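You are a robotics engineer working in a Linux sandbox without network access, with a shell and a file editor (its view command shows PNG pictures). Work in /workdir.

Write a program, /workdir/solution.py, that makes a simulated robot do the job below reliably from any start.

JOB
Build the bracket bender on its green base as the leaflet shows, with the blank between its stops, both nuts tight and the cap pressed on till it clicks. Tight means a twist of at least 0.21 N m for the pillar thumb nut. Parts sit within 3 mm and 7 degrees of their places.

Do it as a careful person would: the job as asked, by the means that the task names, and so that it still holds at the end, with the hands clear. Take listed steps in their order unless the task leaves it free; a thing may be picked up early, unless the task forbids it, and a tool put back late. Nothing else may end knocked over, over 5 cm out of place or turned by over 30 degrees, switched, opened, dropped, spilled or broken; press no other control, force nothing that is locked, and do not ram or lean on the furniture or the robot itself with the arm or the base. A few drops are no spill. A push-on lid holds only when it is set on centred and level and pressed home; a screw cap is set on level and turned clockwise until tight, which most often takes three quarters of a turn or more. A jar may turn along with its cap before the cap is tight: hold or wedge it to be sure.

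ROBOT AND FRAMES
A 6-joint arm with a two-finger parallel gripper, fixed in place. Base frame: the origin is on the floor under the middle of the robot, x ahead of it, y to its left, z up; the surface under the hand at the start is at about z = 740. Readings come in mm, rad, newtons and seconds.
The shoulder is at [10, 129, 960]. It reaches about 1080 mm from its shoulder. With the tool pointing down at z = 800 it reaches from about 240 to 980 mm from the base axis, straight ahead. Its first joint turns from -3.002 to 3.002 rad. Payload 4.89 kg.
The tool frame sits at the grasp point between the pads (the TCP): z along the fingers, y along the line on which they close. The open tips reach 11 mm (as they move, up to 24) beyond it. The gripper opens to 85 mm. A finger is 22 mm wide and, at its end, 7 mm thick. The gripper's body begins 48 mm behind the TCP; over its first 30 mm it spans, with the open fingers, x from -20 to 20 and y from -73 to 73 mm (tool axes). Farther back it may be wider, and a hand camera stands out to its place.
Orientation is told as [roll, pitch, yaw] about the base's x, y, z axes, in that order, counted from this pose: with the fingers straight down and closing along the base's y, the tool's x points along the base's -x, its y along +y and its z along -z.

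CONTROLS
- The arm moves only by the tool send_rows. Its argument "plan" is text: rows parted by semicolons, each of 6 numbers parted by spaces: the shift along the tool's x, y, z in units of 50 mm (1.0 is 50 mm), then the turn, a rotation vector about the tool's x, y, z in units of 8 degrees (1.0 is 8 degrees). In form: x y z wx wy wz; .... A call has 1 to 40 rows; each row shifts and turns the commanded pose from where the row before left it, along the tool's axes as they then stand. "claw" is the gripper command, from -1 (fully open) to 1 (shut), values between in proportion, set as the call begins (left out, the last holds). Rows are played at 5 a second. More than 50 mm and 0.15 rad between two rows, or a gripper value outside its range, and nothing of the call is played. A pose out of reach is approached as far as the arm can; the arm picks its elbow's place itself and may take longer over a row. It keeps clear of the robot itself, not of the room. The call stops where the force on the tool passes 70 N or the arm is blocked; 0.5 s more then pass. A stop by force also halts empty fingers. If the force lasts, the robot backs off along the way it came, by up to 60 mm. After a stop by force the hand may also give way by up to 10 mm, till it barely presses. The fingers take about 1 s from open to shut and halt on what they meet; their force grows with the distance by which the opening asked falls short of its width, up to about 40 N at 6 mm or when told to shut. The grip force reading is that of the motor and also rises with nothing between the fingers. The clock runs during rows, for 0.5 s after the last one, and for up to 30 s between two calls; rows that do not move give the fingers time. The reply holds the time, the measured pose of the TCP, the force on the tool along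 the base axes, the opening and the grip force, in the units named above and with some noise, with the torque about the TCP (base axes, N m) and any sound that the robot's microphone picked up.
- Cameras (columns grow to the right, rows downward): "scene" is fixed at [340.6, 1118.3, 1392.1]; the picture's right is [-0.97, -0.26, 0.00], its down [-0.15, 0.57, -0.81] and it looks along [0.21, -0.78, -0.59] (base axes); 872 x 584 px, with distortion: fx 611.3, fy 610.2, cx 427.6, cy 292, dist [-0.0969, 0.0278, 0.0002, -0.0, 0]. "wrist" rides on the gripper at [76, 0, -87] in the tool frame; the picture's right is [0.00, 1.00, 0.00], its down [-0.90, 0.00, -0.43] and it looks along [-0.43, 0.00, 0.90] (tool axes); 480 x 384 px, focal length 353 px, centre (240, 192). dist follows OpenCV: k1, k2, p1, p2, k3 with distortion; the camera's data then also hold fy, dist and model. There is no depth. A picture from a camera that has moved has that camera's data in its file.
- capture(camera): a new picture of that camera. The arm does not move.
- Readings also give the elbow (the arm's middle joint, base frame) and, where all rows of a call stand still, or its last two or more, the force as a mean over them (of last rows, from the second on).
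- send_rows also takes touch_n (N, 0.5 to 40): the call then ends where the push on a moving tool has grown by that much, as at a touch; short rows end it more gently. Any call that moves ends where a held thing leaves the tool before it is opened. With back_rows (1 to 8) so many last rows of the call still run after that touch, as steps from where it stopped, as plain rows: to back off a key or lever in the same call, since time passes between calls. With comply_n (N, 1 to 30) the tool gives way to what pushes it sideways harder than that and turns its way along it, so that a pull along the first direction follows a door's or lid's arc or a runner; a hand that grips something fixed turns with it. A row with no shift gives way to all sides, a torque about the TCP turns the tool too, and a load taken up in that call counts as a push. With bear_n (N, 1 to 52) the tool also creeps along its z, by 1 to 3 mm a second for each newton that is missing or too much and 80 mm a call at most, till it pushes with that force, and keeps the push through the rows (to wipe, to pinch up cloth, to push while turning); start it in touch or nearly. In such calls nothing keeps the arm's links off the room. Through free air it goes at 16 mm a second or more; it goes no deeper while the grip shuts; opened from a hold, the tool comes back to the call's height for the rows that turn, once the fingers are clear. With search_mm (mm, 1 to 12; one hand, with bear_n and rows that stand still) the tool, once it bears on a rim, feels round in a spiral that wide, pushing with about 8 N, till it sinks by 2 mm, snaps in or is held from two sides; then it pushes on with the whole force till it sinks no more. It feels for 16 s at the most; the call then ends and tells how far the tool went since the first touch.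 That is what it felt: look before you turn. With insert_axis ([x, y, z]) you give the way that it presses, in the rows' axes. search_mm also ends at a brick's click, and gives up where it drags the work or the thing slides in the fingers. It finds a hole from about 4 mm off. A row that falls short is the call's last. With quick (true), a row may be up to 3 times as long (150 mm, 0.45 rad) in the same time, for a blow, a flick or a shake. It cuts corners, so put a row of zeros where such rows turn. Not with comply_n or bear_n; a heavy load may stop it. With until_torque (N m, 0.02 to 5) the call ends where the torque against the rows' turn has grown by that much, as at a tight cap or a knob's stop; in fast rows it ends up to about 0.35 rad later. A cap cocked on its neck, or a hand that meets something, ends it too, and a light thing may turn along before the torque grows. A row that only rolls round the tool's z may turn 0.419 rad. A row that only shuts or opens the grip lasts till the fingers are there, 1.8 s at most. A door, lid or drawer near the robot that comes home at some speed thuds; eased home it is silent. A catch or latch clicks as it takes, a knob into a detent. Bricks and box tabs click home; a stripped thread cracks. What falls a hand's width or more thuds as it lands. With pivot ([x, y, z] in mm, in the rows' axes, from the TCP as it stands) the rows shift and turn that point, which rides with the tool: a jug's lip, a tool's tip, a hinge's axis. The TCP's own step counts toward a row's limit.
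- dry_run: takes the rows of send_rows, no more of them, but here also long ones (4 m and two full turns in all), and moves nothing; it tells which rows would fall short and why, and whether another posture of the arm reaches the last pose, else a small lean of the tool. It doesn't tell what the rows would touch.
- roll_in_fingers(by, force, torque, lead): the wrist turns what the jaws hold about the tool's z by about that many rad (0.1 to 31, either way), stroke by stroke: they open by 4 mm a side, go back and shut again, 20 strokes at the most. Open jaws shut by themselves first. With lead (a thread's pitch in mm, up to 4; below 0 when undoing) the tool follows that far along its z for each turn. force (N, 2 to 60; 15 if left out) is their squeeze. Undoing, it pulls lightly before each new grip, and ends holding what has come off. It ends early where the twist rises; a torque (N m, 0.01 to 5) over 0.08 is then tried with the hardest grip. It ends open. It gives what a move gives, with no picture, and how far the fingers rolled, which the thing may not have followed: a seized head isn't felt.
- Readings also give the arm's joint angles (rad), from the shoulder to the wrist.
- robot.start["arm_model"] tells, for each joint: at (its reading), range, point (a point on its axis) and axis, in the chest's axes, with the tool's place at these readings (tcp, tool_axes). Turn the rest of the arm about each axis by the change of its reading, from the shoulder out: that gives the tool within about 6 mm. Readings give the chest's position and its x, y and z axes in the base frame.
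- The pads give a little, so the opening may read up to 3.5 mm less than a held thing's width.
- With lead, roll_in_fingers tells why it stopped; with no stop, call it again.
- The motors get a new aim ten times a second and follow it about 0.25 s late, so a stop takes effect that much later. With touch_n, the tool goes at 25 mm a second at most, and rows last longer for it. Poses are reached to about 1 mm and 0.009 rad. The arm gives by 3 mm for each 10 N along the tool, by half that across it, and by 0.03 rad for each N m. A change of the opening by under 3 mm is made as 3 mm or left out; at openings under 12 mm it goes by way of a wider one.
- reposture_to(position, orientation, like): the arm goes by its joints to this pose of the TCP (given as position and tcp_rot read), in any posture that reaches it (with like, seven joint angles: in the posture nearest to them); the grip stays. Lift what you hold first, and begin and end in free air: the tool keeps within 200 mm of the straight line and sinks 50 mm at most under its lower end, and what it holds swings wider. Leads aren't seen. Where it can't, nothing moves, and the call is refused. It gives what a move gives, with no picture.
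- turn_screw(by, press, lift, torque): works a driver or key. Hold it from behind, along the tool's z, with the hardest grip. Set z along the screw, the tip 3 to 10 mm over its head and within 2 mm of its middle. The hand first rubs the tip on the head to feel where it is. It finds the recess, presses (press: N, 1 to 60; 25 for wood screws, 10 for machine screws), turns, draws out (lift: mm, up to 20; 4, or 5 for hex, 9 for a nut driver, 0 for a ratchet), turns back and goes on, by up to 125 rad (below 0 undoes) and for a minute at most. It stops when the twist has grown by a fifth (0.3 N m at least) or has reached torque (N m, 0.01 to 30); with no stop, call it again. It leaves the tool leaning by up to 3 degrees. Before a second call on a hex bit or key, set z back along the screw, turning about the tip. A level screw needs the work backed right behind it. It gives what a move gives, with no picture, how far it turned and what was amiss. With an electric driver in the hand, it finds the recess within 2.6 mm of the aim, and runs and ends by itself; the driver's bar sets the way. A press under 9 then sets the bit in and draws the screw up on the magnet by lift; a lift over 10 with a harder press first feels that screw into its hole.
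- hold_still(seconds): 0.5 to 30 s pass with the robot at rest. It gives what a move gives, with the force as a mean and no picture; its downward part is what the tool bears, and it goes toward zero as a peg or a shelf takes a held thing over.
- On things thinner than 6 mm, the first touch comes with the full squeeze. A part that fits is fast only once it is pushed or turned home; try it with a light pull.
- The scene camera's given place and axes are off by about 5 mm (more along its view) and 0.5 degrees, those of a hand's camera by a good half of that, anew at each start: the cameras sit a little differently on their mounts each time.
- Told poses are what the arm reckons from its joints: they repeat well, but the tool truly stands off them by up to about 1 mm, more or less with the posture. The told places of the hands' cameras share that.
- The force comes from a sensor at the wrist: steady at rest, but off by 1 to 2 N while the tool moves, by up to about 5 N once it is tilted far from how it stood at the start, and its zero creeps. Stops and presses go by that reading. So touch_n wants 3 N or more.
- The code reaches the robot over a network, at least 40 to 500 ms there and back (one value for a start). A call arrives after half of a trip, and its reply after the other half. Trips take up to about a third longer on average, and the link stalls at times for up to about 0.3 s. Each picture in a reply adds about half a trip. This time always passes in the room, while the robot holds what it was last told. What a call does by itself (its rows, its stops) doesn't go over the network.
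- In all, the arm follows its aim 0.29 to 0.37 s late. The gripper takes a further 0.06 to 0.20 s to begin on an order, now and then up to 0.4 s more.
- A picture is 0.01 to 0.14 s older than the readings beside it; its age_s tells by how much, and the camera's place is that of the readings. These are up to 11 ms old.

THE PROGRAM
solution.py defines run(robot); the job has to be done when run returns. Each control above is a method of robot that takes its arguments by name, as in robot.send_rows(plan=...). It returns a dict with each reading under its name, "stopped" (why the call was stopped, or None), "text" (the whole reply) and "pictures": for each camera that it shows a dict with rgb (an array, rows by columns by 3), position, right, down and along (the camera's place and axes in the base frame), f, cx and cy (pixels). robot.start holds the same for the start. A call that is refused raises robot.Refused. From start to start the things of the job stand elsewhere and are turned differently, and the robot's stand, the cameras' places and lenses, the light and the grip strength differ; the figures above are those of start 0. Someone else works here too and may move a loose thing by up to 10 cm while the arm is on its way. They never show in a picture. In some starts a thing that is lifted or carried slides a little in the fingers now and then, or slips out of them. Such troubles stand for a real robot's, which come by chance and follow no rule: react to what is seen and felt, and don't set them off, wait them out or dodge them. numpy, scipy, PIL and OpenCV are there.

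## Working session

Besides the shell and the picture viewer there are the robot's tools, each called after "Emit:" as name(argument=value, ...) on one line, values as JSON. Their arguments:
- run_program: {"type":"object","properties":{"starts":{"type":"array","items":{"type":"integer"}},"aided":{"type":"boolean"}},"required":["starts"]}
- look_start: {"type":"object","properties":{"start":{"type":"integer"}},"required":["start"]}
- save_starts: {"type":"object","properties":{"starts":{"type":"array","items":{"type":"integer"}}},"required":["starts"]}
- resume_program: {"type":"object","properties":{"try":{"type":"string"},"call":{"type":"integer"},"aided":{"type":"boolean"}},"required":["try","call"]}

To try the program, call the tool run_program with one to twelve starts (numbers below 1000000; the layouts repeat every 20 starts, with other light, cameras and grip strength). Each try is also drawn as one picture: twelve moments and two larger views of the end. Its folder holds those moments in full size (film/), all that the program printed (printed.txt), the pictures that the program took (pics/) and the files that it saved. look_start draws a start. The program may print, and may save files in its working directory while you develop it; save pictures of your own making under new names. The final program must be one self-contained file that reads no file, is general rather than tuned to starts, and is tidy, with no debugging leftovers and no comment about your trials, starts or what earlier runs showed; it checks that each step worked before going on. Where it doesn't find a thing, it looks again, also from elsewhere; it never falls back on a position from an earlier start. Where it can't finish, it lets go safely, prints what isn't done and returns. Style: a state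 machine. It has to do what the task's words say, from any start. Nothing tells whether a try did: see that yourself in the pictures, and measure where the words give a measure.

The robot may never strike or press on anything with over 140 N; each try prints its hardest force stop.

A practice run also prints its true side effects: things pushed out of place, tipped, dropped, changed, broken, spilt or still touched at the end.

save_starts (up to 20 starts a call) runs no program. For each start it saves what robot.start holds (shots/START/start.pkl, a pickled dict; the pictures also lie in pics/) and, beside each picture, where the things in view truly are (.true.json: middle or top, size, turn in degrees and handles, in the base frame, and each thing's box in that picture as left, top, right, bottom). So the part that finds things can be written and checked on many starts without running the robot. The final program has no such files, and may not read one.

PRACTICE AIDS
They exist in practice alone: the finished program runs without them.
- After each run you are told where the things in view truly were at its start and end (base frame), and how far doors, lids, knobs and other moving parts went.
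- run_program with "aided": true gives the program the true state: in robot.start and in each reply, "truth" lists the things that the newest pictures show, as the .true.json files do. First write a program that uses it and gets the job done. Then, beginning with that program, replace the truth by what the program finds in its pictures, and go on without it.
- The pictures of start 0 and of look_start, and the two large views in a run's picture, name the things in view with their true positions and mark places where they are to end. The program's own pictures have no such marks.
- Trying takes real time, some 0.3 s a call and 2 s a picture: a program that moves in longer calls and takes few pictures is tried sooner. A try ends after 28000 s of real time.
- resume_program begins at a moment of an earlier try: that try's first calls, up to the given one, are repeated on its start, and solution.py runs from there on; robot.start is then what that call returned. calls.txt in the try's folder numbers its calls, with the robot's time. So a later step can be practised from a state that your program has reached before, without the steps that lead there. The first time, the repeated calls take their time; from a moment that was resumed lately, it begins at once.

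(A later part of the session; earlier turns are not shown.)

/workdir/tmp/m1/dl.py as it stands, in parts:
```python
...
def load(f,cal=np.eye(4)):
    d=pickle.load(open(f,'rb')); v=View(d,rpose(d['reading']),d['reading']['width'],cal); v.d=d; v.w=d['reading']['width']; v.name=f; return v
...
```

View /workdir/runs/028_start509/film.png

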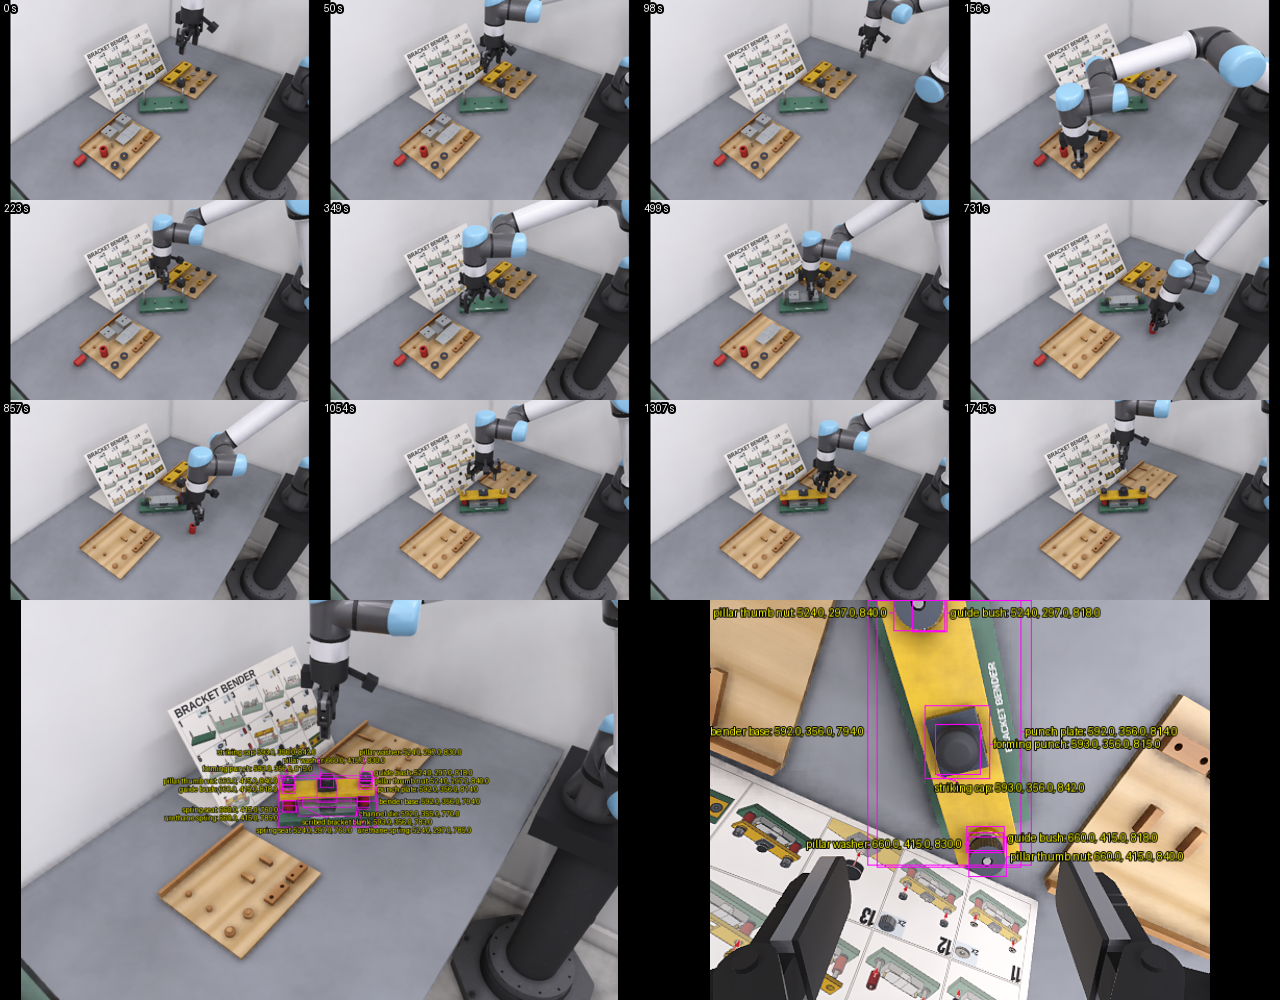

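```bash
cd /workdir && cat > tmp/hid.py <<'E'
import glob,json,cv2,numpy as np
B={500:(600,325,-90),501:(650,-175,-90),502:(609,368,-175),504:(525,453,40),506:(595,241,48),507:(600,75,-90),509:(592,356,-139),511:(610,357,-10),512:(600,175,-90),514:(650,325,-90),516:(600,375,-90),519:(659,254,6)}
def proj(c,P):
    d=P-np.array(c['position']); z=d@c['along']
    return np.c_[c['cx']+c['f']*(d@c['right'])/z, c['cy']+c['f']*(d@c['down'])/z], z
def crop(im,uv,s,label):
    a,b=uv; m=(a+b)/2; e=(b-a)/np.linalg.norm(b-a); k=np.linalg.norm(b-a)/s
    n=np.array([-e[1],e[0]]); W,H=320,150
    M=np.c_[e*k,n*k,m-e*k*W/2-n*k*H/2]
    o=cv2.warpAffine(im,M,(W,H),flags=cv2.INTER_CUBIC|cv2.WARP_INVERSE_MAP); cv2.putText(o,label,(3,14),0,.45,(0,0,255),1); return o
T=[]
for s,(x,y,a) in B.items():
    ax=np.array([np.cos(np.radians(a)),np.sin(np.radians(a)),0]); sd=np.array([-ax[1],ax[0],0]); O=np.array([x,y,758.])
    P=lambda *q: np.array([O+u*ax+v*sd+[0,0,w] for u,v,w in q])
    dow=stp=None
    for f in sorted(glob.glob(f'runs/028_start{s}/pics/*_wrist.json')):
        c=json.load(open(f)); im=cv2.imread(f[:-4]+'png'); n=f.split('/')[-1][:3]
        def col(pts):
            uv,z=proj(c,pts)
            if (z<50).any() or (z>330).any() or (uv<4).any() or (uv>[475,379]).any(): return None
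            return np.array([im[int(v),int(u)] for u,v in uv],float)
        g=col(P((0,0,0),(15,15,0),(-15,-15,0),(15,-15,0),(-15,15,0))); d=col(P((-40,0,10),(40,0,10)))
        if g is not None and d is not None and ((g[:,1]>1.12*g[:,2])).sum()>=4: dow=crop(im,proj(c,P((-40,0,9),(40,0,9)))[0],170,f'{s} #{n}')
        k=col(P((-61.4,0,33),(61.4,0,33))); m=col(P((0,0,25.5),(30,10,25.5),(-30,-10,25.5),(30,-10,25.5),(-30,10,25.5)))
        if k is not None and m is not None and (m[:,2]<1.25*m[:,0]).all() and (m[:,1]<1.1*m[:,2]).all() and m.mean()>70: stp=crop(im,proj(c,P((-61.4,0,30),(61.4,0,30)))[0],190,f'{s} #{n}')
    T+=[t if t is not None else np.zeros((150,320,3),np.uint8) for t in (dow,stp)]
cv2.imwrite('tmp/hid.png',np.vstack([np.hstack(T[i:i+4]) for i in range(0,24,4)]))
E
python tmp/hid.py
```

```text
(no output)
```

View /workdir/tmp/hid.png

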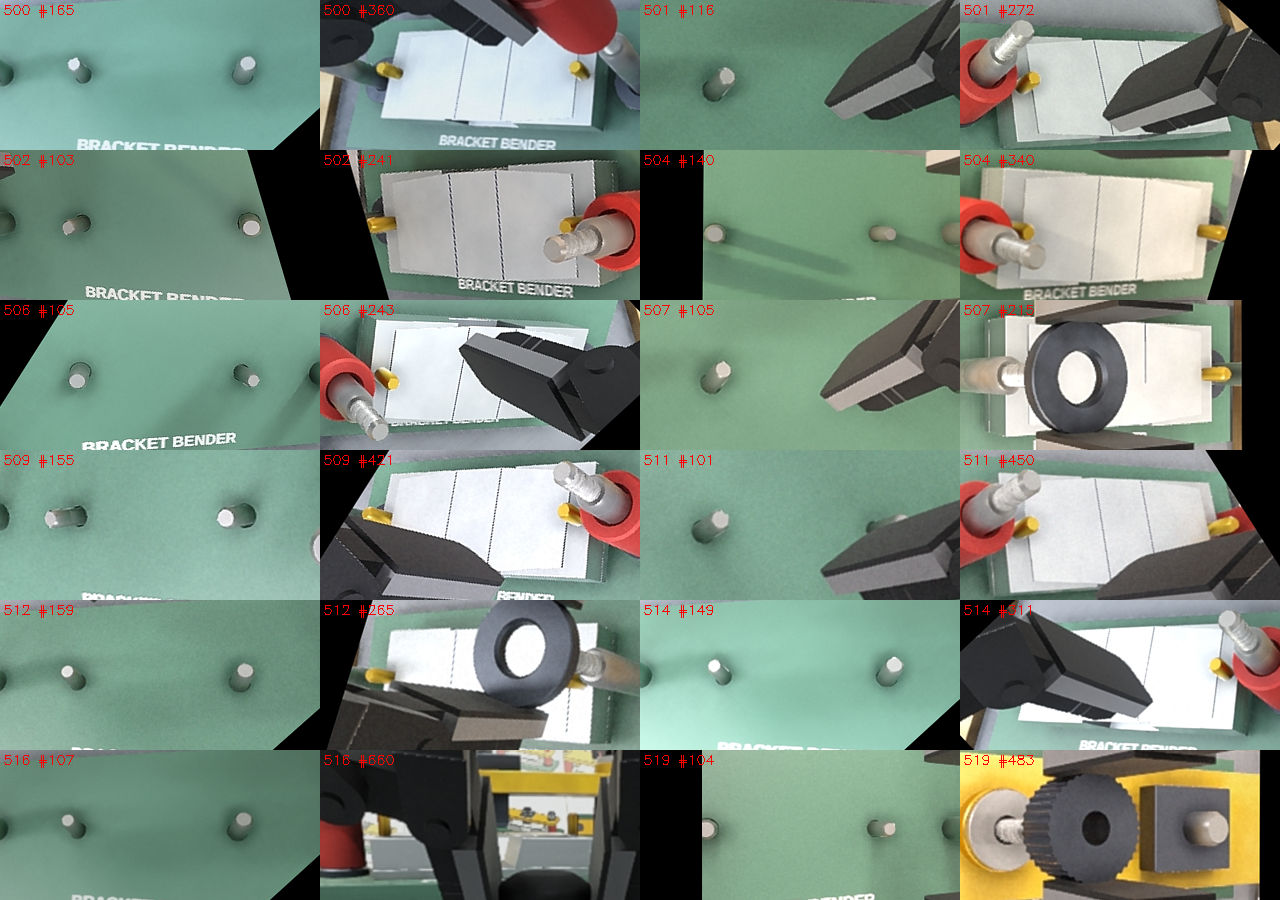

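```bash
cd /workdir && md5sum solution.py tmp/final_028.py && wc -l solution.py && cat tmp/hid.py && ls runs | tail -15
```

```text
40399da5c4ff1e8ab526d729235a6881  solution.py
40399da5c4ff1e8ab526d729235a6881  tmp/final_028.py
2045 solution.py
import glob,json,cv2,numpy as np
B={500:(600,325,-90),501:(650,-175,-90),502:(609,368,-175),504:(525,453,40),506:(595,241,48),507:(600,75,-90),509:(592,356,-139),511:(610,357,-10),512:(600,175,-90),514:(650,325,-90),516:(600,375,-90),519:(659,254,6)}
def proj(c,P):
    d=P-np.array(c['position']); z=d@c['along']
    return np.c_[c['cx']+c['f']*(d@c['right'])/z, c['cy']+c['f']*(d@c['down'])/z], z
def crop(im,uv,s,label):
    a,b=uv; m=(a+b)/2; e=(b-a)/np.linalg.norm(b-a); k=np.linalg.norm(b-a)/s
    n=np.array([-e[1],e[0]]); W,H=320,150
    M=np.c_[e*k,n*k,m-e*k*W/2-n*k*H/2]
    o=cv2.warpAffine(im,M,(W,H),flags=cv2.INTER_CUBIC|cv2.WARP_INVERSE_MAP); cv2.putText(o,label,(3,14),0,.45,(0,0,255),1); return o
T=[]
for s,(x,y,a) in B.items():
    ax=np.array([np.cos(np.radians(a)),np.sin(np.radians(a)),0]); sd=np.array([-ax[1],ax[0],0]); O=np.array([x,y,758.])
    P=lambda *q: np.array([O+u*ax+v*sd+[0,0,w] for u,v,w in q])
    dow=stp=None
    for f in sorted(glob.glob(f'runs/028_start{s}/pics/*_wrist.json')):
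        c=json.load(open(f)); im=cv2.imread(f[:-4]+'png'); n=f.split('/')[-1][:3]
        def col(pts):
            uv,z=proj(c,pts)
            if (z<50).any() or (z>330).any() or (uv<4).any() or (uv>[475,379]).any(): return None
            return np.array([im[int(v),int(u)] for u,v in uv],float)
        g=col(P((0,0,0),(15,15,0),(-15,-15,0),(15,-15,0),(-15,15,0))); d=col(P((-40,0,10),(40,0,10)))
        if g is not None and d is not None and ((g[:,1]>1.12*g[:,2])).sum()>=4: dow=crop(im,proj(c,P((-40,0,9),(40,0,9)))[0],170,f'{s} #{n}')
        k=col(P((-61.4,0,33),(61.4,0,33))); m=col(P((0,0,25.5),(30,10,25.5),(-30,-10,25.5),(30,-10,25.5),(-30,10,25.5)))
        if k is not None and m is not None and (m[:,2]<1.25*m[:,0]).all() and (m[:,1]<1.1*m[:,2]).all() and m.mean()>70: stp=crop(im,proj(c,P((-61.4,0,30),(61.4,0,30)))[0],190,f'{s} #{n}')
    T+=[t if t is not None else np.zeros((150,320,3),np.uint8) for t in (dow,stp)]
cv2.imwrite('tmp/hid.png',np.vstack([np.hstack(T[i:i+4]) for i in range(0,24,4)]))
027_start416
027_start417
027_start418
028_start500
028_start501
028_start502
028_start504
028_start506
028_start507
028_start509
028_start511
028_start512
028_start514
028_start516
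028_start519
```

```bash
cd /workdir && cat > tmp/hid2.py <<'EOF'
import glob,json,cv2,numpy as np,sys
B={501:(650,-175,-90),506:(595,241,48),507:(600,75,-90),511:(610,357,-10),514:(650,325,-90),516:(600,375,-90),519:(659,254,6)}
def proj(c,P):
    d=P-np.array(c['position']); z=d@c['along']
    return np.c_[c['cx']+c['f']*(d@c['right'])/z, c['cy']+c['f']*(d@c['down'])/z], z
def tiles(s,pt,test,n):
    x,y,a=B[s]
    ax=np.array([np.cos(np.radians(a)),np.sin(np.radians(a)),0]); sd=np.array([-ax[1],ax[0],0]); O=np.array([x,y,758.])
    P=O+pt[0]*ax+pt[1]*sd+[0,0,pt[2]]
    out=[]
    for f in sorted(glob.glob(f'runs/028_start{s}/pics/*_wrist.json')):
        c=json.load(open(f)); uv,z=proj(c,P[None]); u,v=uv[0]
        if not(50<z[0]<330 and 8<u<472 and 8<v<376): continue
        im=cv2.imread(f[:-4]+'png'); k=z[0]/c['f']; r=20/k
        M=np.array([[2*r/128,0,u-r],[0,2*r/128,v-r]])
        o=cv2.warpAffine(im,M,(128,128),flags=cv2.INTER_CUBIC|cv2.WARP_INVERSE_MAP)
        if test(o):
            cv2.putText(o,f"{s} #{f.split('/')[-1][:3]}",(2,12),0,.4,(0,0,255),1); out.append(o)
    out=out[-n:]
    return out+[np.zeros((128,128,3),np.uint8)]*(n-len(out))
def green(o):
    o=o.astype(float); return (o[...,1]>1.12*o[...,2]).mean()>.7
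def brass(o):
    h=cv2.cvtColor(o,cv2.COLOR_BGR2HSV); m=(h[...,0]>14)&(h[...,0]<30)&(h[...,1]>130)&(h[...,2]>70)
    return .01<m[34:94,34:94].mean() and m.mean()<.12
rows=[]
for s in (501,507,511):
    rows.append(np.hstack(tiles(s,(-40,0,8),green,5)+tiles(s,(40,0,8),green,5)))
for s in (501,506,514,516,519):
    rows.append(np.hstack(tiles(s,(-61.4,0,30),brass,5)+tiles(s,(61.4,0,30),brass,5)))
cv2.imwrite('tmp/hid2.png',np.vstack(rows))
EOF
python3 tmp/hid2.py; for s in 500 501 502 504 506 507 509 511 512 514 516 519; do echo "== $s"; cat runs/028_start$s/printed.txt | head -30; done
```

```text
== 500
check: the plate is not in its place
The bender is built: both nuts are tight and the cap has clicked.
== 501
take: the bush does not come up
bring: the arm did not arrive (stopped in row 4: the held thing left the tool)
The bender is built: both nuts are tight and the cap has clicked.
== 502
The bender is built: both nuts are tight and the cap has clicked.
== 504
take: the fingers did not shut on the spring
The bender is built: both nuts are tight and the cap has clicked.
== 506
bring: the arm did not arrive (stopped in row 31: the held thing left the tool)
The bender is built: both nuts are tight and the cap has clicked.
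== 507
The bender is built: both nuts are tight and the cap has clicked.
== 509
bring: the arm did not arrive (stopped in row 4: the held thing left the tool)
slide_out: the die is not where it was
slide_out: the die is not where it was
slide_out: the die is not where it was
slide_out: the die is not where it was
The bender is built: both nuts are tight and the cap has clicked.
== 511
bring: the arm did not arrive (stopped in row 7: the held thing left the tool)
The bender is built: both nuts are tight and the cap has clicked.
== 512
insert: the bush does not go in
insert: the bush does not go in
insert: the bush does not go in
insert: the bush does not go in
audit: the plate is no longer in its place
The bender is built: both nuts are tight and the cap has clicked.
== 514
The bender is built: both nuts are tight and the cap has clicked.
== 516
take: the fingers did not shut on the stop
take: the fingers did not shut on the stop
take: the stop does not come up
The bender is built: both nuts are tight and the cap has clicked.
== 519
bring: the arm did not arrive (stopped in row 5: the held thing left the tool)
The bender is built: both nuts are tight and the cap has clicked.
```

View /workdir/tmp/hid2.png

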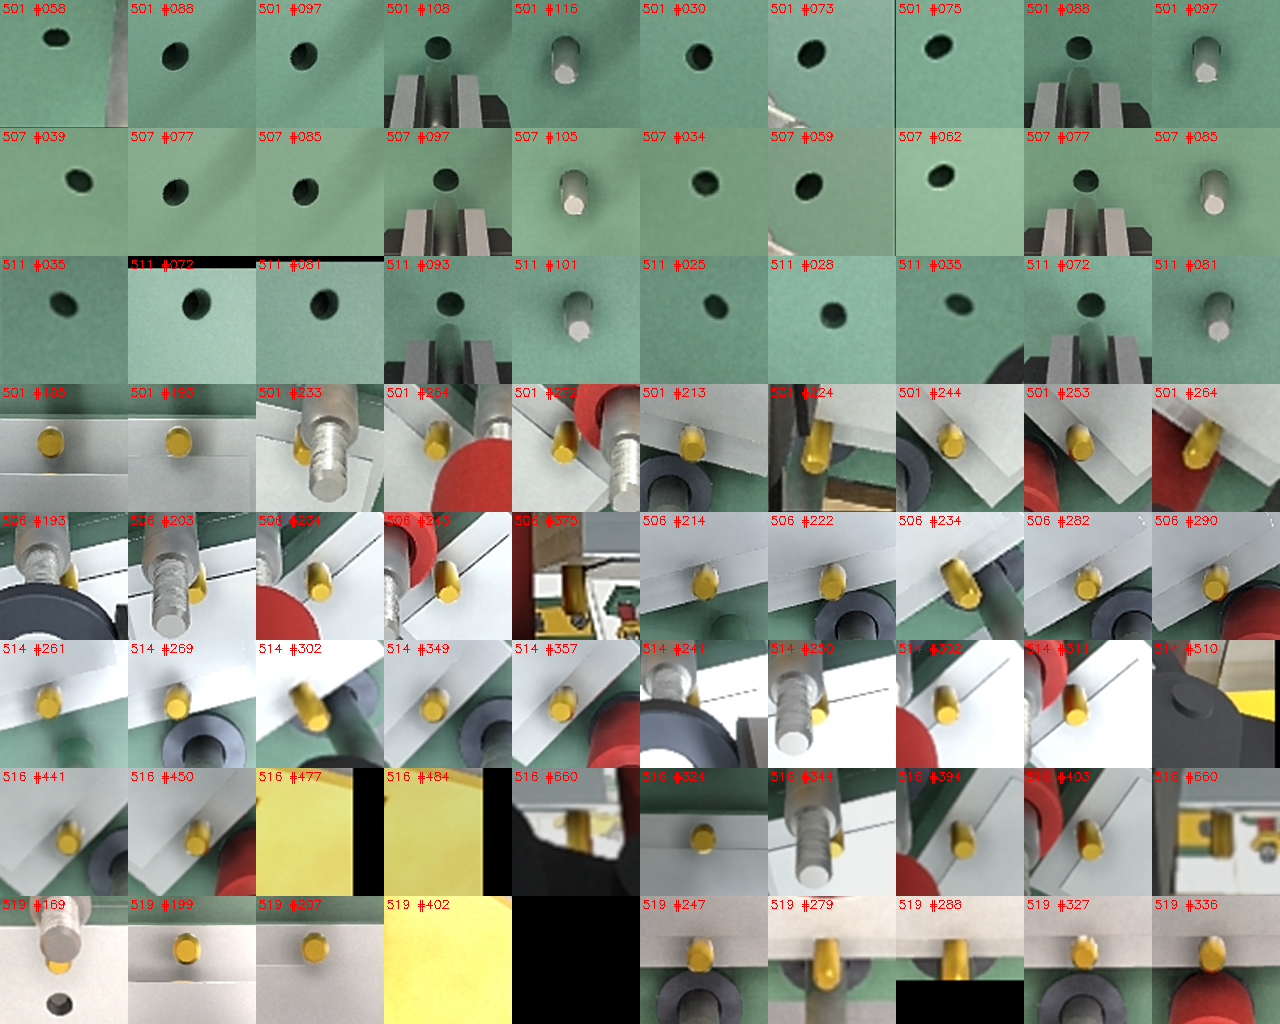

